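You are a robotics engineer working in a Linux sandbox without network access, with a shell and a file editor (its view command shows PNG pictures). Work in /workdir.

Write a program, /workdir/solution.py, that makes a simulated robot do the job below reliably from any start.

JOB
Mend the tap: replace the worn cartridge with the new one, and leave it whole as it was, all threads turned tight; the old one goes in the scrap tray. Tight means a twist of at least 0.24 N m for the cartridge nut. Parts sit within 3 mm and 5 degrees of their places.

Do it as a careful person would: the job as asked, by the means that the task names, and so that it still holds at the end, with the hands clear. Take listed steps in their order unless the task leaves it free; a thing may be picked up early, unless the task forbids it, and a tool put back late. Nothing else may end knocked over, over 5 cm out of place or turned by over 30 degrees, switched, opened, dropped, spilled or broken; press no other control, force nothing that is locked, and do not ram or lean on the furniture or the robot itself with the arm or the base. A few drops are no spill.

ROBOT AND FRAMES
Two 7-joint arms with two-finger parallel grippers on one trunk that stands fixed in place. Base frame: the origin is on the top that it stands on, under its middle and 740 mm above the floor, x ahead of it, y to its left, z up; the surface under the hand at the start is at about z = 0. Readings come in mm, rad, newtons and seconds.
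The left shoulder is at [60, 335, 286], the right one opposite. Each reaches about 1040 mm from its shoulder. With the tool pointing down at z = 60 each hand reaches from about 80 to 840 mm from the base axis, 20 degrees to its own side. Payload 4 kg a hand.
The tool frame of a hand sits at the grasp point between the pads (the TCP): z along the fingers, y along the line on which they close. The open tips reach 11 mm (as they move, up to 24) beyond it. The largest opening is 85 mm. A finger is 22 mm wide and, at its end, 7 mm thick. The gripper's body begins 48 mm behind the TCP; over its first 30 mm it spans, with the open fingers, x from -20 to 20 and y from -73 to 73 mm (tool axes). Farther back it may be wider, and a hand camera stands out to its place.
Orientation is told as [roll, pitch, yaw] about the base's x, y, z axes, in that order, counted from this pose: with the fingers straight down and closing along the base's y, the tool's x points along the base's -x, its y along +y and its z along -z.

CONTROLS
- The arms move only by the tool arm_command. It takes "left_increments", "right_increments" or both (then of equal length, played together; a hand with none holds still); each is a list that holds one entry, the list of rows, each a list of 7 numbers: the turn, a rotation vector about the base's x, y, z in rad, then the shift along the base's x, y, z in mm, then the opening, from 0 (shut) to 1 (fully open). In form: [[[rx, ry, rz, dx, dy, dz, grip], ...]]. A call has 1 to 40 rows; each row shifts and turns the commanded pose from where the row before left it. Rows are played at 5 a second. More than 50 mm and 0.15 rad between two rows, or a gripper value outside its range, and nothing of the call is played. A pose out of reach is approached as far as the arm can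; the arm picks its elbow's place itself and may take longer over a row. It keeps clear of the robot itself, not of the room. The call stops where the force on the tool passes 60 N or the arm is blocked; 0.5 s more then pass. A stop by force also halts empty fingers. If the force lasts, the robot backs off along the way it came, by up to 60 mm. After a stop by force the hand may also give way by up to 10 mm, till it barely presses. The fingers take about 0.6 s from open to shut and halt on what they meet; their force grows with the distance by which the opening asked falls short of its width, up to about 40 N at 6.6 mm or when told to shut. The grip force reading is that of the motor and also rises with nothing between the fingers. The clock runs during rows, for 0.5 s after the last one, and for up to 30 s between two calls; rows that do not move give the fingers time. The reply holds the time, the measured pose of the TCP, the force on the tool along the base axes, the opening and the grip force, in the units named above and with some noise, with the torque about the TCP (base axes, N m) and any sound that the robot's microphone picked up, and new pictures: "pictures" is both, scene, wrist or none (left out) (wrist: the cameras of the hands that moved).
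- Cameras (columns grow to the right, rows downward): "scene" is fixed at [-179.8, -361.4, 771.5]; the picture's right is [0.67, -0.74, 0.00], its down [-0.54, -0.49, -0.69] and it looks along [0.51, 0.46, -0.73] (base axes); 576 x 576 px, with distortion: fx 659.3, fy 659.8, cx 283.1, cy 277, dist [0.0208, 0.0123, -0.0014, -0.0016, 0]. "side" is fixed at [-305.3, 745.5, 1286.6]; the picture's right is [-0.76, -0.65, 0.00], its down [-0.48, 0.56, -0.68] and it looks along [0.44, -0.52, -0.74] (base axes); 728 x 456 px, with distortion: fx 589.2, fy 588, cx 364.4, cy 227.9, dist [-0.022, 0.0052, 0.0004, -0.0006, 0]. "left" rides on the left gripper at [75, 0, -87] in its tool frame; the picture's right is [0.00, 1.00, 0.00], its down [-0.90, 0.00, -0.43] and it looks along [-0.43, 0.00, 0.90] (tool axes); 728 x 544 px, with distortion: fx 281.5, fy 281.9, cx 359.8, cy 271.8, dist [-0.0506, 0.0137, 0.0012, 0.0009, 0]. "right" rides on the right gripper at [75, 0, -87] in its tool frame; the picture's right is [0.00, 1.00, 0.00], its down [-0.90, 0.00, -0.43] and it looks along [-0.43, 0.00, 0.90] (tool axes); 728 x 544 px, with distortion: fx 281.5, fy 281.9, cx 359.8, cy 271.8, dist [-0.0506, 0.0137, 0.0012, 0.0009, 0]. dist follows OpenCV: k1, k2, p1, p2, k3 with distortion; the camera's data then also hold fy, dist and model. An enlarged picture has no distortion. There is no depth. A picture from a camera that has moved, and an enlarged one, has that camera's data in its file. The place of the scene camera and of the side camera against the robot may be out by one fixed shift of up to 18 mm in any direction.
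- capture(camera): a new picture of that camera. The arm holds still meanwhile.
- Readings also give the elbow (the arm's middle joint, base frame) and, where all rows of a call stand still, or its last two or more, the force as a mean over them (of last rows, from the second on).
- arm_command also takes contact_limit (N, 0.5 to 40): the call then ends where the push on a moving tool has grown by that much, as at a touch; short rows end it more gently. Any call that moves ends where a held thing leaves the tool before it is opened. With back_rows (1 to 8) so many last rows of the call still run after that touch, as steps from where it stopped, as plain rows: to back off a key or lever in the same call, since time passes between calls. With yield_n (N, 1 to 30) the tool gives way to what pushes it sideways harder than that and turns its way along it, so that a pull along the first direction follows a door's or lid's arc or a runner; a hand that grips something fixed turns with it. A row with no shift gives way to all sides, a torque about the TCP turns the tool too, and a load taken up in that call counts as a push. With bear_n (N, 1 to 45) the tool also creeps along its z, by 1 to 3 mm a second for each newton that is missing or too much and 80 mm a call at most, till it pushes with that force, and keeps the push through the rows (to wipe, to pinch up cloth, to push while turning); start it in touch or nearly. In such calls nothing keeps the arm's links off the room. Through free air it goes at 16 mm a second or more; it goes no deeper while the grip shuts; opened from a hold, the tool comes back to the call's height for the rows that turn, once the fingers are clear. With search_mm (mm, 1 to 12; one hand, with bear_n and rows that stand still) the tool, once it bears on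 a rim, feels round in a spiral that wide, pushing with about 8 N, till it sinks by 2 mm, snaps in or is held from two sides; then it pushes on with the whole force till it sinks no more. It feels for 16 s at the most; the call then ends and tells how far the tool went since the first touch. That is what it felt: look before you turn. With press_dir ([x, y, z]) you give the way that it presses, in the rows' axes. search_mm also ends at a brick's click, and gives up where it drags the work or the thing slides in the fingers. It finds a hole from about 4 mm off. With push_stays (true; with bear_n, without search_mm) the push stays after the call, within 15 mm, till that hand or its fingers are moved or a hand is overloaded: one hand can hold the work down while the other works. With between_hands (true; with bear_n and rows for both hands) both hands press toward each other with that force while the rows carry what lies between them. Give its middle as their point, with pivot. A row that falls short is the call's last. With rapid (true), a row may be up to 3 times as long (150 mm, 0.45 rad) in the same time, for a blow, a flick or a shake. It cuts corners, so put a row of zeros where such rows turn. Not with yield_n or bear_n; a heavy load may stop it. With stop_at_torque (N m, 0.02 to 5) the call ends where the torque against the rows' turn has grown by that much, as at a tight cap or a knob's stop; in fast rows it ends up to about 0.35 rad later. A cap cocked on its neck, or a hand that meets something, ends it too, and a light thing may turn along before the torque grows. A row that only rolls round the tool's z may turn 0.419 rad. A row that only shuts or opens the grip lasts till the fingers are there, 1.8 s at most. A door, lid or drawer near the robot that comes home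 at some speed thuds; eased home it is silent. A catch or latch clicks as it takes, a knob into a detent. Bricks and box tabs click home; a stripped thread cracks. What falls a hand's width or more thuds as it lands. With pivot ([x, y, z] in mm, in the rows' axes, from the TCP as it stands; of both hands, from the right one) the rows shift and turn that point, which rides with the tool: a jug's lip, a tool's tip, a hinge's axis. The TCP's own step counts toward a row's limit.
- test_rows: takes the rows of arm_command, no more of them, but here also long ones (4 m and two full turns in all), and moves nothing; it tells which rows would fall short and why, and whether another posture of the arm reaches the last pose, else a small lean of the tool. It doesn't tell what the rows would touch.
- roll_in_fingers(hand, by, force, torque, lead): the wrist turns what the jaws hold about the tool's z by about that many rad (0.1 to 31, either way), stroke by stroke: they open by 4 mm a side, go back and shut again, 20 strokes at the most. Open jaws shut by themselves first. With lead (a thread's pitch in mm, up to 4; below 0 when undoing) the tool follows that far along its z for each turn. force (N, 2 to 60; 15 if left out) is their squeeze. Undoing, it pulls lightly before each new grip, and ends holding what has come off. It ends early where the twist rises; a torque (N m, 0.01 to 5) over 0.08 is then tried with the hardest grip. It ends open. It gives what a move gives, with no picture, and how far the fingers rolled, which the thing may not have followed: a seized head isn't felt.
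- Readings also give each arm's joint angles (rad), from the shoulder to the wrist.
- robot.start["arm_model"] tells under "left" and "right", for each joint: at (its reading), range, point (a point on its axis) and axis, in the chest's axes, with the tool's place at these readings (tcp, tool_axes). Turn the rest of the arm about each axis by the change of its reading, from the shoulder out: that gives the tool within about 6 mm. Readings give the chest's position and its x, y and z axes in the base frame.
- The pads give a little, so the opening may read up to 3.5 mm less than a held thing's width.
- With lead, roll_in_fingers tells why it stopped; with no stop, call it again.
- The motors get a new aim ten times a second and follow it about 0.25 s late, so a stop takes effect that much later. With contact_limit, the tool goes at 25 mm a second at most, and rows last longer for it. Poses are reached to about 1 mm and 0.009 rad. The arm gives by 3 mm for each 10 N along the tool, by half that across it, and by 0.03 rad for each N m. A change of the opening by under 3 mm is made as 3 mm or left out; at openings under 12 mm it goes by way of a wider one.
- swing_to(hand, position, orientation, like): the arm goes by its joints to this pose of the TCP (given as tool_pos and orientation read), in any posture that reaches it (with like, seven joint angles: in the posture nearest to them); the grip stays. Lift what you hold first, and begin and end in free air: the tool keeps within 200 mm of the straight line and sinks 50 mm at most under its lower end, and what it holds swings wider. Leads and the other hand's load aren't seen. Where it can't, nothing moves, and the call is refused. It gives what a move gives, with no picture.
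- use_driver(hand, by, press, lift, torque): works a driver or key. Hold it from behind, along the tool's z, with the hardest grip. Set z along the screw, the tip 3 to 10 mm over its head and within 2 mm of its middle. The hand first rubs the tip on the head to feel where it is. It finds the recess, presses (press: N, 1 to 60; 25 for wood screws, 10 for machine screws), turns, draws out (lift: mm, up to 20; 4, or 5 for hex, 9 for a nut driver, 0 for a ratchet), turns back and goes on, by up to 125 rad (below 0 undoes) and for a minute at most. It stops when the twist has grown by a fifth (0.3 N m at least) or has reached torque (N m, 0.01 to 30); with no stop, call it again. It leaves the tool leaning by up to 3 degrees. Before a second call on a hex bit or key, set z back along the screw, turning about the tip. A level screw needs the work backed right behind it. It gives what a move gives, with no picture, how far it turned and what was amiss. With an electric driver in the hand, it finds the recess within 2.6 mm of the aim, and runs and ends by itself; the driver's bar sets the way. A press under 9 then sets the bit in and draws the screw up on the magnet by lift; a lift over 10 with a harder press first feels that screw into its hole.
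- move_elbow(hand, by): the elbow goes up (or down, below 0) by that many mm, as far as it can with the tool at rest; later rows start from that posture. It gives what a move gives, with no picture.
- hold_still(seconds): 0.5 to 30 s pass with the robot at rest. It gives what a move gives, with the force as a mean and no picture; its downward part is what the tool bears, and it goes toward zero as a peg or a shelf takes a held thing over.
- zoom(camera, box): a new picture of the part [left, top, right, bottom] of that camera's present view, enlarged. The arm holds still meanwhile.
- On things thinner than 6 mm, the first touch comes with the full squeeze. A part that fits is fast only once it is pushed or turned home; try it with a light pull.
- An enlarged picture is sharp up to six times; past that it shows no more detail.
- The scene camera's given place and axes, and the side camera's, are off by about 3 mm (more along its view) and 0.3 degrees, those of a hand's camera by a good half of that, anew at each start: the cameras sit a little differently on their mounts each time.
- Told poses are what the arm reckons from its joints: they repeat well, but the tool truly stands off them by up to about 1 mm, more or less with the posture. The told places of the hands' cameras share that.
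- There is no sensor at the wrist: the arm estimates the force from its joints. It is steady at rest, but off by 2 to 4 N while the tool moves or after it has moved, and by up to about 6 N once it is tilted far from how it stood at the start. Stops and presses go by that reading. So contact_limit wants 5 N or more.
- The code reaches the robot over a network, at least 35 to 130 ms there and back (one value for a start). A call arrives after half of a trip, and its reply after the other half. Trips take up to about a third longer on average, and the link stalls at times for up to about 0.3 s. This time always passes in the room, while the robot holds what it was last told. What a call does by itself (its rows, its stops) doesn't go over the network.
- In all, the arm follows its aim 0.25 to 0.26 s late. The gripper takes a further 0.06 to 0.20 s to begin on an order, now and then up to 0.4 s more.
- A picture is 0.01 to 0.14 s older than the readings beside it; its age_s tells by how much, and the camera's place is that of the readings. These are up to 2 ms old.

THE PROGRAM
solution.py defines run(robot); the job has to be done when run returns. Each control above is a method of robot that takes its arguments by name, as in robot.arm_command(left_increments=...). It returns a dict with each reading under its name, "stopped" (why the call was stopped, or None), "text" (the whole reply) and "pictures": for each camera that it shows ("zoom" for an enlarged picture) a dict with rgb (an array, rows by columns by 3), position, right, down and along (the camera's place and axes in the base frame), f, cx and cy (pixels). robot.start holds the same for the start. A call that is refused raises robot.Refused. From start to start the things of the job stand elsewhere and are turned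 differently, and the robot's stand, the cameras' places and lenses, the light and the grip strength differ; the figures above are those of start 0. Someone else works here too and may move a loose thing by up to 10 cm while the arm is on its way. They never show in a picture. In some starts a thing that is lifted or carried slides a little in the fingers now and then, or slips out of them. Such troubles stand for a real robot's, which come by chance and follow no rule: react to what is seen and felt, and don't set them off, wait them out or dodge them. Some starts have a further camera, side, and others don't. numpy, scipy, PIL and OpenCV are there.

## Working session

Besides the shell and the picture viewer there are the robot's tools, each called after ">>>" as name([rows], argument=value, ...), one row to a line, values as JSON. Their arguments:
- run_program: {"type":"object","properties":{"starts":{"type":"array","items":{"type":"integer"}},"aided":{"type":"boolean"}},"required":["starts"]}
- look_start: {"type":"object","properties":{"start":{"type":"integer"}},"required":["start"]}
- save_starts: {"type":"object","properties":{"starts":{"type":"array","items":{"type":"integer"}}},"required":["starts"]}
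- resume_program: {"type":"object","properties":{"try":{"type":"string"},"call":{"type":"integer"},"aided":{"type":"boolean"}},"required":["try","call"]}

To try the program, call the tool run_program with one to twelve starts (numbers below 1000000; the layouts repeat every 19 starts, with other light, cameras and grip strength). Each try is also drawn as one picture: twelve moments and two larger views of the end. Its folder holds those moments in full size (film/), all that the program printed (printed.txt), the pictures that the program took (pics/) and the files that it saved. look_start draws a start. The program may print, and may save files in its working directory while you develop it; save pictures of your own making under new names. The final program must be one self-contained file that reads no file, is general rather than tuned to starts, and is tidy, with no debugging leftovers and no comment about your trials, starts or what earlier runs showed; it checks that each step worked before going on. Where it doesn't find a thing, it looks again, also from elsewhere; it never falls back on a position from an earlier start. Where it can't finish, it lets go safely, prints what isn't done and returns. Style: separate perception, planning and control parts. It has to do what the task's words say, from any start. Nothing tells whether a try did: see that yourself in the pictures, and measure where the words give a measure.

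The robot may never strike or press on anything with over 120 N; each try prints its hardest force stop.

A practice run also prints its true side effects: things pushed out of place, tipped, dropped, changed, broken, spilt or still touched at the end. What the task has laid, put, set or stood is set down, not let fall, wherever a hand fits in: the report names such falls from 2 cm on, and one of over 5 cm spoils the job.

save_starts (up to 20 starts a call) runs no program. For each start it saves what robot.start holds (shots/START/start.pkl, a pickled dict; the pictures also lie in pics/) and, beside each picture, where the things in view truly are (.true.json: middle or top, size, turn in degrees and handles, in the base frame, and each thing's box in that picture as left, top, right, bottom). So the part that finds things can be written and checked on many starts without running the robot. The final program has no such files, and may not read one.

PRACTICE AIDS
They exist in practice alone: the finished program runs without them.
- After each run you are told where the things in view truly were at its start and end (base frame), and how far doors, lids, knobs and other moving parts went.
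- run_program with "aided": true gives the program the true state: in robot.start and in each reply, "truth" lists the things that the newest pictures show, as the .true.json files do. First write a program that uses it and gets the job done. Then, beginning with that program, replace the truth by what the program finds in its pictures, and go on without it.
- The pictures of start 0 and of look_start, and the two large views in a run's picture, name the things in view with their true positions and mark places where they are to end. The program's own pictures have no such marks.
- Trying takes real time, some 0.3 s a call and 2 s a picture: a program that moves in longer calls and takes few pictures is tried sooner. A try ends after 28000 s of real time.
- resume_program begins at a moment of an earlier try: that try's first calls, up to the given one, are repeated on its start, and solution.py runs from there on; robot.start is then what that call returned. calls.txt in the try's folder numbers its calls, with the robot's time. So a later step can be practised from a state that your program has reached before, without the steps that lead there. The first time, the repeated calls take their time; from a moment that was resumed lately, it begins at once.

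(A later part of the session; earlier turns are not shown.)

```bash
cd /workdir; cat src/40_plan.py
```

```text
# ======================================================================================
# Planning: what the arm reaches, what is in the way, and how to take hold of a part
# ======================================================================================

STAND_OFF = 60
JAW_GAP = 16
MOST_LEAN = 1.03
DETOURS = [(turned, outward) for outward in (0, -80, 80, -160) for turned in (0.5, 0, 1)]

# A grasp is the hand's pose in the part's frame, with the mm that the hand keeps in reserve
# and the `gap` by which the jaws open wider; a load is a part with its pose in the hand.
Grasp = namedtuple("Grasp", "pose width reserve pitch cost gap", defaults=(0, 0, JAW_GAP))
Load = namedtuple("Load", "part pose")

# A target is a pose for a part. Where it may also be let go of tipped, to topple by
# itself, `tipping` is what that costs for each rad.
Target = namedtuple("Target", "pose cost tipping", defaults=(0, None))


def line(a, b, step=15.0):
    """Poses on the straight way from a to b, without a."""
    distance, angle = apart(a, b)
    count = max(1, int(np.ceil(max(distance / step, angle / 0.12))))
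    shift, rotation = b[:3, 3] - a[:3, 3], rotation_between(a, b)
    return [nudged(a, a[:3, 3], shift * k / count, rotation * k / count) for k in range(1, count + 1)]


def backed(T, by):
    return T @ pose((0, 0, -by))


def lean_of(T):
    """The rotation vector that tips a hand from straight down to how it stands."""
    axis = np.cross(-EZ, T[:3, 2])
    return unit(axis) * np.arctan2(norm(axis), -T[2, 2])


class Reach:
    """A rough model of one arm, with its elbow up. It keeps away from the ground-plan points
    in `other_arm` and from the `barred` poses, which it has turned out not to reach."""

    def __init__(self, start, side):
        model = start["arm_model"][side]
        joints = np.array(model["point"])
        self.shoulder = joints[1] + start["chest position"]
        self.upper, self.fore, self.hand = norm(np.diff([*joints[1::2], model["tcp"]], axis=0))
        self.sense = np.sign(model["axis"][0][2])
        self.other_arm, self.barred = np.zeros((0, 2)), []

    def posture(self, T):
        """The arm's stretch, the azimuth of its plane, and the wrist's bend and roll."""
        span = T[:3, 3] - self.hand * T[:3, 2] - self.shoulder
        stretch, azimuth = norm(span), np.arctan2(span[1], span[0])
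        cosine = (self.fore ** 2 + stretch ** 2 - self.upper ** 2) / (2 * self.fore * stretch)
        rise = np.arcsin(span[2] / stretch) - np.arccos(np.clip(cosine, -1, 1))
        forearm = np.array([np.cos(rise) * np.cos(azimuth), np.cos(rise) * np.sin(azimuth), np.sin(rise)])
        hinge = np.cross(forearm, T[:3, 2])
        bend = np.arctan2(norm(hinge), forearm @ T[:3, 2])
        if hinge[1] * np.cos(azimuth) < hinge[0] * np.sin(azimuth):
            bend = -bend
        return stretch, azimuth, bend, np.arctan2(hinge @ T[:3, 0], -hinge @ T[:3, 1])

    def strain(self, T):
        """How awkward the pose is for the arm; endless where it is out of reach."""
        stretch, _, bend, roll = self.posture(T)
        if not (268 < stretch < self.upper + self.fore - 15 and 0.25 < bend < 1.98 and abs(roll) < 2.65):
            return np.inf
        if np.any(norm(self.other_arm - backed(T, 170)[:2, 3]) < 170) or any(alike(T, B, 12, 0.25) for B in self.barred):
            return np.inf
        return 0.3 * (roll / 2.65) ** 4 + (max(0, 330 - stretch, stretch - 640) / 100) ** 2

    def polar(self, T):
        """The pose as radius, azimuth and height about the shoulder, unwrapped yaw and lean."""
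        x, y = T[:2, 3] - self.shoulder[:2]
        lean = lean_of(T)
        yaw = yaw_of(pose(axes=turn(-lean, 1) @ T[:3, :3]))
        _, azimuth, _, roll = self.posture(T)
        about = azimuth + np.pi + roll
        return np.r_[np.hypot(x, y), np.arctan2(y, x), T[2, 3], about + wrap(yaw - about), lean]

    def from_polar(self, c):
        at = np.r_[self.shoulder[:2] + c[0] * np.array([np.cos(c[1]), np.sin(c[1])]), c[2]]
        return pose(at, turn(c[4:], 1) @ turn(EZ, c[3]) @ DOWN)

    def over(self, at, roll):
        """The hand pointing down at a place, with the wrist at that roll."""
        x, y = at[:2] - self.shoulder[:2]
        return hand_down(at, np.arctan2(y, x) + np.pi + roll)

    def arc(self, a, b):
        """Poses from a to b round the shoulder, turning the way that the wrist can."""
        return self.sweep(self.polar(a), self.polar(b))

    def sweep(self, ca, cb):
        gaps = np.abs(cb - ca)
        length = norm(gaps[:3] * (1, max(ca[0], cb[0]), 1))
        count = max(1, int(np.ceil(max(length / 38, (gaps[3] + norm(gaps[4:])) / 0.138))))
        return [self.from_polar(c) for c in np.linspace(ca, cb, count + 1)[1:]]

    def detour(self, a, b, turned, outward):
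        """The arc bent outward in its middle, where that share of the hand's turn is done."""
        ca, cb = self.polar(a), self.polar(b)
        if (turned, outward) == DETOURS[0]:
            return self.sweep(ca, cb)
        via = (ca + cb) / 2
        via[0] += outward
        via[3:] = ca[3:] + turned * (cb[3:] - ca[3:])
        via[3] += (0.5 - turned) * (cb[1] - ca[1])
        return self.sweep(ca, via) + self.sweep(via, cb)


class World:
    """Where the things are believed to be."""

    def __init__(self):
        self.places = {shape: pose() for shape in (TRUNK, *ARM_FEET)}
        self.table = TableMap()

    def others(self, *but):
        return [(shape, T) for shape, T in self.places.items() if shape not in but]

    def distance(self, points, but=(), cap=40.0):
        """How far each point is from the nearest thing, up to cap."""
        gaps = np.full(len(points), cap)
        for shape, T in self.others(*but):
            near = np.flatnonzero(norm(points - carry(T, shape.middle)) < shape.radius + cap)
            gaps[near] = np.minimum(gaps[near], shape.distance(carry(inverse(T), points[near])))
        return gaps

    def clearance(self, shape, T, but=()):
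        points = carry(T, shape.skin)
        return min(self.distance(points, but).min(), (points[:, 2] - self.table.height(points)).min())

    def overlaps(self, part, T):
        points = carry(T, part.skin)
        return min(self.distance(points, [part]).min(), points[:, 2].min()) < -3.5

    def resting_places(self, middle):
        """Points all over the table and what is on it, where a small part could lie."""
        places = middle + lattice(ticks_within(650, 6), ticks_within(650, 6), [12])
        places[:, 2] += self.table.height(places)
        for shape, top in TOPS:
            if shape in self.places:
                on_top = carry(inverse(self.places[shape]), places * (1, 1, 0) + (top - 1) * EZ)
                places[shape.distance(on_top) < 0, 2] = top + 12
        return places[places[:, 2] < 80]

    def levels_near(self, spot):
        """The heights on which a part near the spot could have come to rest."""
        levels = {0.0}
        for shape, top in TOPS:
            if shape in self.places:
                if shape.distance(carry(inverse(self.places[shape]), np.r_[spot[:2], top])) < 25:
                    levels.add(top)
        return sorted(levels)


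@functools.lru_cache(maxsize=None)
def grasps_of(part):
    grasps = []
    for grip in part.grips:
        for spin, pitch in itertools.product(grip.spins, np.radians(np.arange(-165, 181, 15))):
            axes = turn(EZ, spin) @ turn(EY, pitch) @ DOWN
            at = grip.height * EZ - axes[:, 2] * (tip_reach(grip.width) - grip.bite)
            grasp = Grasp(pose(at, axes), grip.width, 2.5, abs(pitch), grip.cost)
            grasps += [grasp, grasp._replace(cost=grip.cost + 0.5, gap=JAW_GAP / 2)]
    return grasps


class Planner:
    def __init__(self, world, reach):
        self.world, self.reach = world, reach

    def room(self, T, opening, load=None, but=()):
        """The least gap between the hand, with its load, and the things round it."""
        shapes = [(shape, T) for shape in gripper(round(opening))]
        if load:
            shapes.append((load.part, T @ load.pose))
        return min(self.world.clearance(shape, S, but) for shape, S in shapes)

    def routes(self, start, goal, opening, load=None):
        """Free ways up, over and down from start to goal: the direct one first, then detours."""
        margins = [min(15, self.room(T, opening, load) - 2) for T in (start, goal)]

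        def free(path, margin):
            return all(self.room(T, opening, load) >= margin for T in path[::2] + path[1::2])

        levels, a, b = [], start, goal
        for z in np.arange(max(start[2, 3], goal[2, 3]), 480, 25):
            rises = [line(T, raised(T, z - T[2, 3]), 30) for T in (a, b)]
            if not all(map(free, rises, margins)):
                break
            a, b = (rise[-1] for rise in rises)
            levels.append((a, b))
        for detour in DETOURS:
            for a, b in levels:
                over = self.reach.detour(a, b, *detour)
                if free(over, min(margins)):
                    yield line(start, a, 30) + over + line(b, goal, 30)
                    break

    def way_out(self, hand, opening, load):
        """The hand's pose once it has drawn its load clear: straight up or else back along the tool."""
        lifted = [raised(hand, STAND_OFF), backed(hand, 1.5 * STAND_OFF)]
        near = self.world.clearance(load.part, hand @ load.pose, [load.part])
        for out in lifted:
            if np.isfinite(self.reach.strain(out)) and all(
                    self.room(T, opening, None, [load.part]) > 2
                    and self.world.clearance(load.part, T @ load.pose, [load.part]) > min(near, 0) - 4
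                    for T in line(hand, out, 20)):
                return out
        return None

    def tightness(self, part, T, grasp):
        """How cramped it is to take or leave the part at pose T; endless where it can't be done."""
        hand, wide = T @ grasp.pose, grasp.width + grasp.gap
        least = np.inf
        for opening in (wide, grasp.width):
            tips, rest = (self.world.clearance(shape, hand, [part]) for shape in gripper(round(opening)))
            if min(tips, rest) < grasp.reserve:
                return np.inf
            least = min(least, rest, 2 * self.world.clearance(gripper(round(opening))[0], raised(hand, 6), [part]))
        hover = backed(hand, STAND_OFF)
        least = min(least, *(self.room(S, wide, None, [part]) for S in line(hand, hover, 15)))
        if (least < grasp.reserve or np.isinf(self.reach.strain(hover))
                or self.way_out(hand, grasp.width, Load(part, inverse(grasp.pose))) is None):
            return np.inf
        return 2 * max(0, 1 - least / 16) ** 2 + max(0, 6 - least) / 2

    def awkwardness(self, hand):
        lean = np.arccos(np.clip(-hand[2, 2], -1, 1))
        return np.inf if lean > MOST_LEAN + 0.03 else 1.5 * lean + self.reach.strain(hand)

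    def placings(self, part, grasp, targets):
        """The (cost, target) pairs that the arm reaches with this grasp, the cheapest first."""
        options = [option for target in targets for option in eased(part, grasp, target)]
        costs = ((cost + self.awkwardness(T @ grasp.pose), T) for T, cost in options)
        return sorted((c for c in costs if np.isfinite(c[0])), key=lambda c: c[0])

    def placing(self, part, grasp, targets, bound=np.inf):
        """The best (cost, target) for a part in this grasp, or None if none beats the bound."""
        best = None
        for cost, T in self.placings(part, grasp, targets)[:60]:
            if cost >= bound:
                break
            cost += self.tightness(part, T, grasp._replace(gap=JAW_GAP))
            if cost < bound:
                best, bound = (cost, T), cost
        return best

    def grasp(self, part, targets, pitch=np.pi):
        """The best grasp of the part where it is that also takes it to one of the targets."""
        T = self.world.places[part]
        if not targets:
            return None
        grasps = [off_the_ground(part, T, g) for g in grasps_of(part) if g.pitch <= pitch and (T @ g.pose)[2, 2] < -0.4]
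        cheapest = min(targets, key=lambda target: target.cost)

        def least_to_come(grasp):
            tipped = max(0, grasp.pitch - MOST_LEAN) * (cheapest.tipping or 0)
            return cheapest.cost + 1.5 * min(grasp.pitch, MOST_LEAN) + tipped

        ranked = [(g.cost + self.awkwardness(T @ g.pose), least_to_come(g), g) for g in grasps]
        best, bound = None, np.inf
        for cost, to_come, grasp in sorted(ranked, key=lambda r: r[0] + r[1]):
            if cost + to_come >= bound - 0.08:
                break
            cost += self.tightness(part, T, grasp) if fits_the_jaws(part, grasp) else np.inf
            placing = cost + to_come < bound - 0.08 and self.placing(part, grasp, targets, bound - cost)
            if placing:
                best, bound = grasp, cost + placing[0]
        return best

    def parking(self, part, tap):
        """Targets for the part to stand on spots of the table near the tap, with room to work round them."""
        ticks = ticks_within(500, 20)
        spots = tap[:3, 3] + lattice(ticks, ticks, [0])
        ground, shoulder = self.world.table.free_radius(spots), self.reach.shoulder[:2]
        low, high = (self.world.distance(spots + z * EZ, [part], 120.0) for z in (19, 110))
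        room = np.min([ground, low, high], 0)
        radius = norm(spots[:, :2] - shoulder)
        cramped = (np.minimum(ground + 30, high) < 65) | (low < 20) | (np.abs(radius - 480) > 230)
        cramped = cv2.filter2D(cramped.reshape(len(ticks), -1) * 1.0, -1, disc(6) / disc(6).sum()).ravel()
        past_trunk = norm(np.linspace(shoulder, spots[:, :2], 12)).min(0)
        costs = ((norm(spots - tap[:3, 3]) / 280) ** 2 + 4 * np.maximum(1 - room / 100, 0) ** 2 + 4 * cramped
                 + np.maximum(0, np.maximum(340 - radius, radius - 600)) / 80 + np.maximum(0, 150 - past_trunk) / 50)
        chosen = []
        for i in np.argsort(costs):
            if len(chosen) < 8 and room[i] > 45 and all(norm(spots[i] - spots[k]) > 50 for k in chosen):
                chosen.append(i)
        targets = [(upright(spots[i], yaw), costs[i]) for i in chosen for yaw in np.arange(12) * np.pi / 6]
        rooms = [self.world.clearance(part, raised(T, 18), [part]) for T, _ in targets]
        return [Target(T, cost, 8) for (T, cost), gap in zip(targets, rooms) if gap > 17 and self.roomy(part, T)]

    def roomy(self, part, T):
        points = carry(T, part.skin)
        return self.world.table.free_radius(points).min() > 20 and self.world.distance(points, [part]).min() > 25

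    def scrapping(self):
        """Targets for the worn cartridge in the tray."""
        tray = self.world.places[TRAY]
        return [Target(tray @ upright((x, y, TRAY_FLOOR), yaw), np.hypot(x, y) / 60, 0.3)
                for x in (0, -28, 28) for y in (0, -14, 14) for yaw in np.arange(8) * np.pi / 4]

    def viewpoints(self, point, height, count):
        """Free hand poses from which the camera sees the point from different sides."""
        options = []
        for roll in np.arange(-2.4, 2.5, 0.4):
            spots = (point + (dx, dy, height + dz) for dz in (0, 50, 110)
                     for dx, dy in ((0, 0), (60, 0), (-60, 0), (0, 60), (0, -60), (110, 0), (-110, 0)))
            for T in (self.reach.over(at, roll) for at in spots):
                eye = carry(T, MOUNT[:3, 3])
                ahead = carry(inverse(T), point)
                if (ahead[0] > -0.3 * ahead[2] and np.isfinite(self.reach.strain(T)) and self.room(T, WIDEST) > 20
                        and not screened(point[None], eye, [(s, S) for s, S in self.world.others()
                                                            if s in (SPOUT, BODY, SLAB)]).any()):
                    options.append((T, unit(eye - point)))
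                    break
        chosen = options[len(options) // 2:][:1]
        while 0 < len(chosen) < min(count, len(options)):
            chosen.append(max(options, key=lambda o: min(norm(o[1] - c[1]) for c in chosen)))
        return sorted((T for T, _ in chosen), key=lambda T: self.reach.posture(T)[3])

    def lookout(self, visited):
        """A free pose high over the table, as far as can be from the visited ones."""
        poses = [self.reach.from_polar([radius, azimuth, 380, azimuth + np.pi + roll, 0, 0, 0])
                 for radius in (300, 420, 540) for azimuth in np.arange(-1.8, 1.9, 0.3) for roll in (-2, 0, 2)]
        poses.sort(key=lambda T: -min(norm(carry(T, (-60, 0, 0)) - carry(S, (-60, 0, 0))) for S in visited))
        return next((T for T in poses if np.isfinite(self.reach.strain(T)) and self.room(T, WIDEST) > 20), None)

    def resting(self, start, busy):
        """Where an idle hand, drawn in at start, swings to be out of the way of the busy points."""
        radius, azimuth, z, yaw = self.reach.polar(start)[:4]

        def distance(T):
            arm = spaced(self.reach.shoulder, T[:3, 3], 40)
            return min(norm(arm[-3:, None, :2] - busy[:, :2]).min(), 450)

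        best = start
        for way in (1, -1):
            for swing in way * np.arange(0.15, 2.0, 0.15):
                T = self.reach.from_polar([radius, azimuth + swing, z, yaw + swing, 0, 0, 0])
                if abs(azimuth + swing) > 2 or self.room(T, WIDEST) < 30:
                    break
                if distance(T) > distance(best) + 5:
                    best = T
        return best


def lowest_tip(hand, opening):
    return min(carry(hand, gripper(round(w))[0].skin)[:, 2].min() for w in (opening, opening + JAW_GAP))


def off_the_ground(part, T, grasp):
    """The grasp moved up till the fingertips clear what the part lies on; it costs a poorer hold."""
    hand = T @ grasp.pose
    lack = max(0, carry(T, part.skin)[:, 2].min() + grasp.reserve + 0.1 - lowest_tip(hand, grasp.width))
    return grasp._replace(pose=inverse(T) @ raised(hand, lack), cost=grasp.cost + (lack / 20 if lack < 10 else np.inf))


def eased(part, grasp, target):
    """(pose, cost) pairs for a target: tipped where that's allowed and spares the hand from
    leaning too far, and as low as the part and the fingertips let it."""
    if target.tipping is None:
        return [target[:2]]
    lean, level, options = lean_of(target.pose @ grasp.pose), target.pose[2, 3], []
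    pivot = carry(target.pose, part.pivot)
    for tip in {max(0, norm(lean) - most) for most in (MOST_LEAN, 0.9, 0.75, 0.3)}:
        T = nudged(target.pose, pivot, 0, -unit(lean) * tip)
        rise = level - min(carry(T, part.skin)[:, 2].min(), lowest_tip(T @ grasp.pose, grasp.width) - 2.6)
        options.append((raised(T, rise), target.cost + target.tipping * tip + max(rise, 0) / 25))
    return options


def fits_the_jaws(part, grasp):
    """Whether the pads are all of the hand that touches the part."""
    points = carry(inverse(grasp.pose), part.skin)
    tips, rest = gripper(round(grasp.width + 4))
    return tips.distance(points).min() > 0.8 and rest.distance(points).min() > 3


def choose_side(start, places):
    """The arm for which the places lie best."""
    def worst(side):
        radii = [norm(p[:2] - Reach(start, side).shoulder[:2]) for p in places]
        return max(max(0.6 * (320 - r), r - 580) for r in radii)

    return min(("right", "left"), key=worst)
```

```bash
cd /workdir; cat src/50_control.py; sed -n 1,330p src/60_task.py
```

```text
# ======================================================================================
# Control: one arm with its hand and its camera
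# ======================================================================================

class Mishap(Exception):
    """A step went wrong in a way that a new try may mend."""


class Stuck(Exception):
    """The job can't go on."""


class Arm:
    def __init__(self, robot, side):
        self.robot, self.side = robot, side
        self.reading = robot.start
        self.reach = Reach(robot.start, side)
        self.grip = 1.0
        self.load = None
        self.snapped = False
        picture = robot.start["pictures"][side]
        self.slant, self.balance = pose(), white_balance(picture)
        self.lens = Camera(picture, self.slant)
        self.bias = pose()
        self.first_view = self.view(picture)

    def read(self, name):
        return np.asarray(self.reading[f"{self.side}_{name}"], float)

    @property
    def opening(self):
        return float(np.clip(self.read("gripper_width"), 0, WIDEST))

    @property
    def told(self):
        return pose(self.read("tool_pos"), Rotation.from_euler("xyz", self.read("orientation")).as_matrix() @ DOWN)

    @property
    def pose(self):
        """The tool's pose, in the same reckoning as the camera's latest picture."""
        return self.told @ self.bias

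    def view(self, picture):
        view = View(picture, self.slant, self.balance, self.opening)
        self.bias = inverse(self.told) @ view.hand
        return view

    def look(self):
        return self.view(self.robot.capture(camera=self.side)["pictures"][self.side])

    def look_at(self, point, radius):
        self.lens.place(self.pose @ MOUNT @ self.slant)
        reply = self.robot.zoom(camera=self.side, box=self.lens.box_round(point, radius))
        return self.view(reply["pictures"]["zoom"])

    def call(self, control, **arguments):
        """Runs a control and gives the reason why it stopped, if it did."""
        try:
            self.reading = getattr(self.robot, control)(**arguments)
        except self.robot.Refused as refusal:
            raise Mishap(f"{control} was refused: {refusal}") from refusal
        for sound in re.findall(r"\b(snap|pop)\b", self.reading["text"]):
            self.snapped = sound == "snap"
        return self.reading["stopped"]

    def rows(self, steps):
        return [[*map(float, step), self.grip] for step in steps]

    def play(self, steps, **options):
        """Plays steps of turn and shift with the present grip."""
        rows = self.rows(steps)
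        for first in range(0, len(rows), 40):
            stop = self.call("arm_command", **{f"{self.side}_increments": [rows[first:first + 40]]}, **options)
            if self.load and self.opening < 4:
                raise Mishap(f"the {self.load.part.name} has slipped out of the fingers")
            if stop:
                return stop
        return None

    def steps_along(self, path):
        return [np.r_[rotation_between(a, b), b[:3, 3] - a[:3, 3]] for a, b in zip([self.pose, *path], path)]

    def reaches(self, path):
        """Asks the robot, without moving, whether the arm would get through the poses."""
        rows = self.rows(self.steps_along(path[::-1 - len(path) // 41][::-1]))
        try:
            return "fall short" not in self.robot.test_rows(**{f"{self.side}_increments": [rows]})["text"]
        except self.robot.Refused:
            return False

    def feel(self, path, **options):
        """Follows the poses, and tells whether something stopped the hand on the way."""
        return self.play(self.steps_along(path), **options)

    def follow(self, path, **options):
        stop = self.feel(path, **options)
        if not stop and 6 < apart(self.pose, path[-1])[0] < 25:
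            stop = self.feel(line(self.pose, path[-1]), **options)
        distance, angle = apart(self.pose, path[-1])
        if stop or distance > 6 or angle > 0.06:
            raise Mishap(stop or f"the hand ended {distance:.0f} mm and {angle:.2f} rad from its aim")

    def go(self, goal, step=20.0, **options):
        self.follow(line(self.pose, goal, step), **options)

    def settle(self, goal):
        """Takes up what is left between the hand and a goal close by."""
        for _ in range(2):
            distance, angle = apart(self.pose, goal)
            if distance > 0.35 or angle > 0.007:
                self.go(goal, 4)

    def straighten(self):
        """In free air, brings an elbow that stands out sideways up into the plane of the arm."""
        joints, sense = self.read("joint angles"), self.reach.sense
        if abs(joints[2]) > 0.9:
            goal = self.reach.over(self.pose[:3, 3], sense * np.clip(joints[6], -2.3, 2.3))
            _, azimuth, bend, roll = self.reach.posture(goal)
            self.call("swing_to", hand=self.side, position=goal[:3, 3].tolist(), orientation=[0, 0, yaw_of(goal)],
                      like=[sense * azimuth, 0.1, 0, joints[3], 0, bend, sense * roll])

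    def raise_elbow(self):
        """Brings an elbow that has strayed to the side back up, where it is clear of the room."""
        azimuth = self.reach.posture(self.pose)[1]
        if abs((self.read("elbow") - self.reach.shoulder) @ turn(EZ, azimuth)[:, 1]) > 110:
            self.call("move_elbow", hand=self.side, by=300)

    def jaws(self, opening):
        self.grip = float(np.clip(opening / WIDEST, 0, 1))
        self.play([np.zeros(6)])

    def let_go(self, opening):
        self.load = None
        self.jaws(opening)

    def press(self, force):
        """Pushes slowly straight down till it takes that force."""
        self.feel(line(self.pose, raised(self.pose, -6 - 0.6 * force), 1.2), contact_limit=force)

    def roll(self, angle, pitch=0.0, pace=0.2, **options):
        """Rolls the hand about its own axis, anticlockwise as seen from behind, following a thread of
        that pitch. At up to 0.2 rad a row the wrist does this alone; faster, the elbow swings out."""
        count = int(np.ceil(abs(angle) / pace))
        twist = -self.pose[:3, 2] * angle / max(count, 1)
        return self.play([np.r_[twist, twist * pitch / (2 * np.pi)]] * count, **options)


# ======================================================================================
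# The job
# ======================================================================================

TRIES = 10
SURE = 0.35           # the support from which a fit is believed where the part is expected
FOUND = 0.47          # and where it is searched for
NUT_TORQUE = 0.5      # N m, well over what counts as tight
SNAP_FORCES = 22, 27, 34   # N, tried in turn to push the dome cover and the lever home
STROKE = 4 * np.pi / 3     # rad that the hand turns the nut back with one grip
ENTRY = {NEW: 38, NUT: 17.3, DOME: 14, LEVER: 11.3}   # mm over its seat where a part first meets the tap
STANDS_PROUD = {NEW: 2.5, NUT: 7.5, DOME: 5, LEVER: 6}  # mm over its seat where it may come to rest unpushed


class Mender:
    def __init__(self, robot):
        self.robot = robot
        self.world = World()
        self.arms = {side: Arm(robot, side) for side in ("left", "right")}
        self.work_with("right")
        self.tap = None
        self.panorama = []
        self.surveyed = []
        self.lost = {}
        self.nut_turns = 0

    def work_with(self, side):
        self.arm = self.arms[side]
        self.planner = Planner(self.world, self.arm.reach)

    def steps(self):
        return [("find the tap, the tray and the new cartridge", self.survey),
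                ("take off the lever", lambda: self.put_aside(LEVER)),
                ("take off the dome cover", lambda: self.put_aside(DOME)),
                ("unscrew the nut", lambda: self.put_aside(NUT)),
                ("put the worn cartridge in the scrap tray", self.scrap),
                ("put in the new cartridge", lambda: self.put_on(NEW)),
                ("screw the nut tight", self.fasten),
                ("push on the dome cover", lambda: self.put_on(DOME)),
                ("push on the lever", lambda: self.put_on(LEVER))]

    # ---- Getting about ----------------------------------------------------------------

    def travel(self, goal, *onward):
        """Takes the hand to the goal, if there is a way there and to the poses that come after it."""
        arm = self.arm
        arm.raise_elbow()
        for path in itertools.islice(self.planner.routes(arm.pose, goal, arm.opening, arm.load), 4):
            if arm.reaches([*path, *onward]):
                arm.follow(path)
                return True
        arm.reach.barred.append(goal)
        return False

    def persist(self, step):
        """Runs the step till it ends without a mishap."""
        self.arm.reach.barred.clear()
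        for _ in range(TRIES):
            try:
                if step() is not False:
                    return
            except Mishap as mishap:
                print(f"Trying again: {mishap}.")
                self.recover()
        raise Stuck(f"it did not work in {TRIES} tries")

    def recover(self):
        """Leaves the hand empty and in free air; a part that was in it is to be looked for."""
        arm = self.arm
        for _ in range(2):
            if arm.load and arm.opening > 4:
                try:
                    arm.feel(line(arm.pose, raised(arm.pose, np.clip(230 - arm.pose[2, 3], 1, STAND_OFF)), 10))
                    self.park()
                    return
                except Mishap as mishap:
                    print(f"Could not set it aside: {mishap}.")
        self.lower_load()
        if arm.load:
            self.lost[arm.load.part] = carry(arm.pose @ arm.load.pose, arm.load.part.pivot)
        arm.let_go(max(arm.opening + 8, 30))
        arm.feel(line(arm.pose, backed(arm.pose, np.clip(260 - arm.pose[2, 3], 1, STAND_OFF))))

    def lower_load(self):
        """Lowers what the hand holds till it rests on something."""
        load, self.arm.load = self.arm.load, None
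        if load and self.arm.opening > 4:
            hand = self.arm.pose
            drop = carry(hand @ load.pose, load.part.skin)[:, 2].min()
            self.arm.feel(line(hand, raised(hand, -drop), 3), contact_limit=7)
        self.arm.load = load

    # ---- Survey -----------------------------------------------------------------------

    def survey(self):
        views = [arm.first_view for arm in self.arms.values()]
        for view in views:
            self.world.table.add(view)
        self.tap = find_tap(views)
        if self.tap is None:
            self.tap = self.explore(views, find_tap, "tap")
        self.place_tap(views)
        picture = self.robot.start["pictures"]["scene"]
        tray = find_box(TRAY, "red", [*views, View(picture, pose(), white_balance(picture))], [])
        places = [self.tap[:3, 3], *blue_spots(views)[:1], *([] if tray is None else [tray[:3, 3]])]
        self.work_with(choose_side(self.robot.start, places))
        self.persist(lambda: self.rest_other_arm(places))
        self.persist(self.circle_the_tap)
        self.place_tap(self.panorama)
        fixtures = {BLOCK: find_box(BLOCK, "wood", self.panorama, self.world.others()),
                    LEAFLET: find_leaflet(self.tap, self.panorama, self.world.others())}
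        self.world.places.update({shape: T for shape, T in fixtures.items() if T is not None})
        self.find_tray(list(self.panorama))
        for shape, T in self.world.others():
            self.world.table.leave_out(shape, T)
        self.lost[NEW] = None
        self.persist(lambda: self.search(NEW))
        self.world.table.leave_out(NEW, self.world.places[NEW])
        self.surveyed = self.world.others()

    def find_tray(self, views):
        self.world.places[TRAY] = self.explore(
            views, lambda views: find_box(TRAY, "red", views, self.world.others()), "scrap tray")

    def place_tap(self, views):
        self.world.places.update({SLAB: self.tap, BODY: self.tap})
        self.world.places.update({part: self.seat(part) for part in (WORN, NUT, DOME, LEVER)})
        self.world.places[SPOUT] = find_spout(self.tap, views)
        self.world.table.leave_out(SLAB, self.tap)

    def seat(self, part):
        return raised(self.tap, part.seat)

    def explore(self, views, find, name):
        """Adds views from new places over the table till `find` gives something."""
        for _ in range(10):
            found = find(views)
            if found is not None:
                return found
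            goal = self.planner.lookout([view.hand for view in views])
            if goal is None:
                break
            if self.travel(goal):
                views.append(self.arm.look())
                self.world.table.add(views[-1])
        raise Stuck(f"the {name} is nowhere to be seen")

    def rest_other_arm(self, places):
        """Draws the idle arm in toward its shoulder and swings it away from the work."""
        idle = next(arm for arm in self.arms.values() if arm is not self.arm)
        idle.straighten()
        radius, azimuth, _, yaw = idle.reach.polar(idle.pose)[:4]
        idle.follow(idle.reach.arc(idle.pose, idle.reach.from_polar([min(radius, 280), azimuth, 440, yaw, 0, 0, 0])))
        busy = np.vstack([spaced(p, self.arm.reach.shoulder, 50) for p in places] + places)
        for _ in range(4):
            self.world.table.add(idle.look())
            path = idle.reach.arc(idle.pose, Planner(self.world, idle.reach).resting(idle.pose, busy))
            if idle.reaches(path):
                idle.follow(path)
        self.arm.reach.other_arm = np.linspace(idle.reach.shoulder[:2], idle.pose[:2, 3], 6)

    def circle_the_tap(self):
        """Turns the hand over the tap, high for the lie of the table and low for the lever's
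        dots, which tell how the camera sits on the hand and just where the tap's axis is."""
        arm, sightings, panorama = self.arm, [], []
        dots = carry(self.seat(LEVER), LEVER.dots.mean(0))
        arm.go(raised(arm.pose, max(1, 350 - arm.pose[2, 3])), 30)
        arm.straighten()
        first = np.sign(arm.reach.posture(arm.pose)[3])
        tour = [(330, roll) for roll in (2.4, 1.2, 0, -1.2, -2.4)] + [(225, roll) for roll in (-2.3, -0.8, 0.8, 2.3)]
        for z, roll in tour:
            goal = arm.reach.over(np.r_[dots[:2], z], first * roll)
            while np.isinf(arm.reach.strain(goal)) and goal[2, 3] > 230:
                goal = raised(goal, -10)
            if not panorama:
                arm.follow(arm.reach.arc(arm.pose, raised(goal, 20)))
            arm.follow(arm.reach.arc(arm.pose, goal))
            if z > 300:
                panorama.append(arm.look())
                self.world.table.add(panorama[-1])
            view = arm.look_at(dots, 25)
            sightings += [(view, pixels) for pixels, T in dot_pairs(view) if apart(T, self.seat(LEVER))[0] < 15][:1]
        if len(sightings) < 6:
            raise Mishap("the lever's dots don't show")
        arm.slant, axis, misfit = calibrate(sightings)
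        if misfit > 0.6:
            raise Mishap("the views of the lever's dots disagree")
        for view in panorama:
            view.place(view.told @ arm.slant)
        slab = refine(SLAB, self.tap, panorama, self.world.others(SLAB), STANDING, np.eye(3), 5)
        self.tap, self.panorama = upright(np.r_[axis, 0], yaw_of(slab.pose)), panorama

    # ---- Finding a part ---------------------------------------------------------------

    def look_at(self, part, T):
        return self.arm.look_at(carry(T, part.middle), part.radius + 10)

    def lose(self, part, why):
        self.lost[part] = carry(self.world.places.pop(part), part.pivot)
        raise Mishap(why)

    def sight(self, part, standing=True):
        """Fits the part where it is believed to be, from where the hand is; else it is lost."""
        T, others = self.world.places[part], self.world.others(part)
        views = [self.look_at(part, T)]
        fit = (locate_standing if standing and tilt_of(T) < 1e-3 else locate_near)(part, T, views, others)
        if fit.support < SURE:
            self.lose(part, f"the {part.name} is not where it was")
        return nearest_alike(part, fit.pose, T)

    def search(self, part):
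        """Looks for a lost part at one likely spot after the other."""
        last, tried = self.lost[part], []
        self.arm.jaws(WIDEST)
        if last is not None and norm(last[:2] - self.tap[:2, 3]) < 30 and last[2] > 85:
            if self.examine(part, self.seat(part)[:3, 3] + part.pivot, part.seat + np.arange(0, 42, 3.0)):
                return
        for spot in self.likely_spots(part, last):
            if all(norm(spot[:2] - other[:2]) > 12 for other in tried):
                tried.append(spot)
                levels = self.world.levels_near(spot)
                if self.examine(part, np.r_[spot[:2], levels[-1] + 15], levels):
                    return
        raise Mishap(f"the {part.name} was not found")

    def likely_spots(self, part, last):
        """Where the part was last; then what has changed since the survey, as seen from the places
        of the survey and at last from others."""
        if last is None:
            yield from blue_spots(self.panorama)[:2]
        elif last[2] < 70:
            yield last
        places, pairs = self.world.resting_places(self.tap[:3, 3]), []
        known = [(shape, T) for shape, T in self.world.others() + self.surveyed
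                 if isinstance(shape, Part) and shape is not part or shape in (BODY, SPOUT)]
        for least, views in ((0.1, self.panorama[::2]), (0.04, self.panorama[1::2])):
            pairs += [(before, self.arm.look()) for before in views if self.travel(before.hand)]
            yield from blue_spots([now for _, now in pairs])[:1] if part is NEW else []
            yield from changed_spots(pairs, known, places, least)
        visited = [view.hand for view in self.panorama]
        for _ in range(4):
            visited.append(self.planner.lookout(visited))
            if visited[-1] is None:
                break
            if self.travel(visited[-1]):
                now = self.arm.look()
                before = min(self.panorama, key=lambda view: norm(view.eye - now.eye))
                yield from changed_spots([(before, now)], self.world.others(), places, 0.12)[:2]

    def examine(self, part, spot, levels):
        """Looks at a spot from several sides; tells whether the part lies there, and notes how."""
        views = []
        for goal in self.planner.viewpoints(spot, 130, 3):
            if self.travel(goal):
                views.append(self.arm.look_at(spot, part.radius + 28))
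        if len(views) < 2:
            return False
        T, support = locate_anyhow(part, spot, levels, views, self.world.others(part))
        if support < FOUND or (T[2, 3] < 80 and self.world.overlaps(part, T)):
            return False
        if not has_its_colour(part, T, views):
            return False
        for level in (*self.world.levels_near(spot), part.seat):
            if tilt_of(T) < 0.04 and abs(level - T[2, 3]) < 1.4:
                T = upright(np.r_[T[:2, 3], level], yaw_of(T))
        self.world.places[part] = T
        del self.lost[part]
        return True

    def check_load(self):
        """Sees how the part sits in the fingers now."""
        arm, part = self.arm, self.arm.load.part
        view = self.look_at(part, arm.pose @ arm.load.pose)
        fit = locate_held(part, view.hand @ arm.load.pose, view)
        if fit.support < SURE:
            raise Mishap(f"it does not show how the {part.name} sits in the fingers")
        arm.load = Load(part, nearest_alike(part, inverse(view.hand) @ fit.pose, arm.load.pose))

    def check_tray(self):
        """Sees from over the tray whether it is still there, and else finds it anew."""
        arm = self.arm
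        T, others = self.world.places.pop(TRAY), self.world.others(TRAY)
        others.append((arm.load.part, arm.pose @ arm.load.pose))
        fit = locate(TRAY, [T], lattice(ticks_within(6, 3), ticks_within(6, 3), [0]), [arm.look()], others, STANDING, 3)
        if fit.support > 0.25 and apart(fit.pose, T)[0] < 6:
            self.world.places[TRAY] = T
            return True
        arm.go(raised(arm.pose, 280 - arm.pose[2, 3]))
        self.find_tray([arm.look()])
        return False

    # ---- Handling a part --------------------------------------------------------------

    def approach(self, part, targets, pitch=np.pi):
        """Goes to stand off from the best grasp that takes the part to one of the targets; gives that grasp."""
        for _ in range(TRIES):
            grasp = self.planner.grasp(part, targets, pitch)
            if grasp is None:
                break
            hand = self.world.places[part] @ grasp.pose
            if self.travel(backed(hand, STAND_OFF), hand):
                return grasp
        return None

    def take_hold(self, part, grasp):
        """Shuts the fingers on the part ahead. None if it has moved and needs a new plan."""
        arm = self.arm
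        believed = self.world.places[part]
        arm.jaws(grasp.width + grasp.gap)
        T = self.world.places[part] = self.sight(part)
        distance, angle = apart(T, believed)
        if distance > 5 or angle > 0.15 or np.isinf(self.planner.tightness(part, T, grasp._replace(reserve=1))):
            return None
        hand = T @ grasp.pose
        arm.go(backed(hand, 32))
        try:
            arm.go(hand, 5, contact_limit=9)
        except Mishap:
            self.lose(part, f"the fingers met something on their way round the {part.name}")
        arm.settle(hand)
        arm.jaws(0)
        if not -7 < arm.opening - grasp.width < 2.5:
            self.lose(part, f"the fingers did not close on the {part.name} as they should")
        held = inverse(arm.pose) @ T
        return Load(part, shifted(held, -EY * carry(held, part.pivot)[1]))

    def pick(self, part, grasp):
        """Takes the part and lifts it clear; tells False if it had moved and needs a new plan."""
        arm = self.arm
        load = self.take_hold(part, grasp)
```

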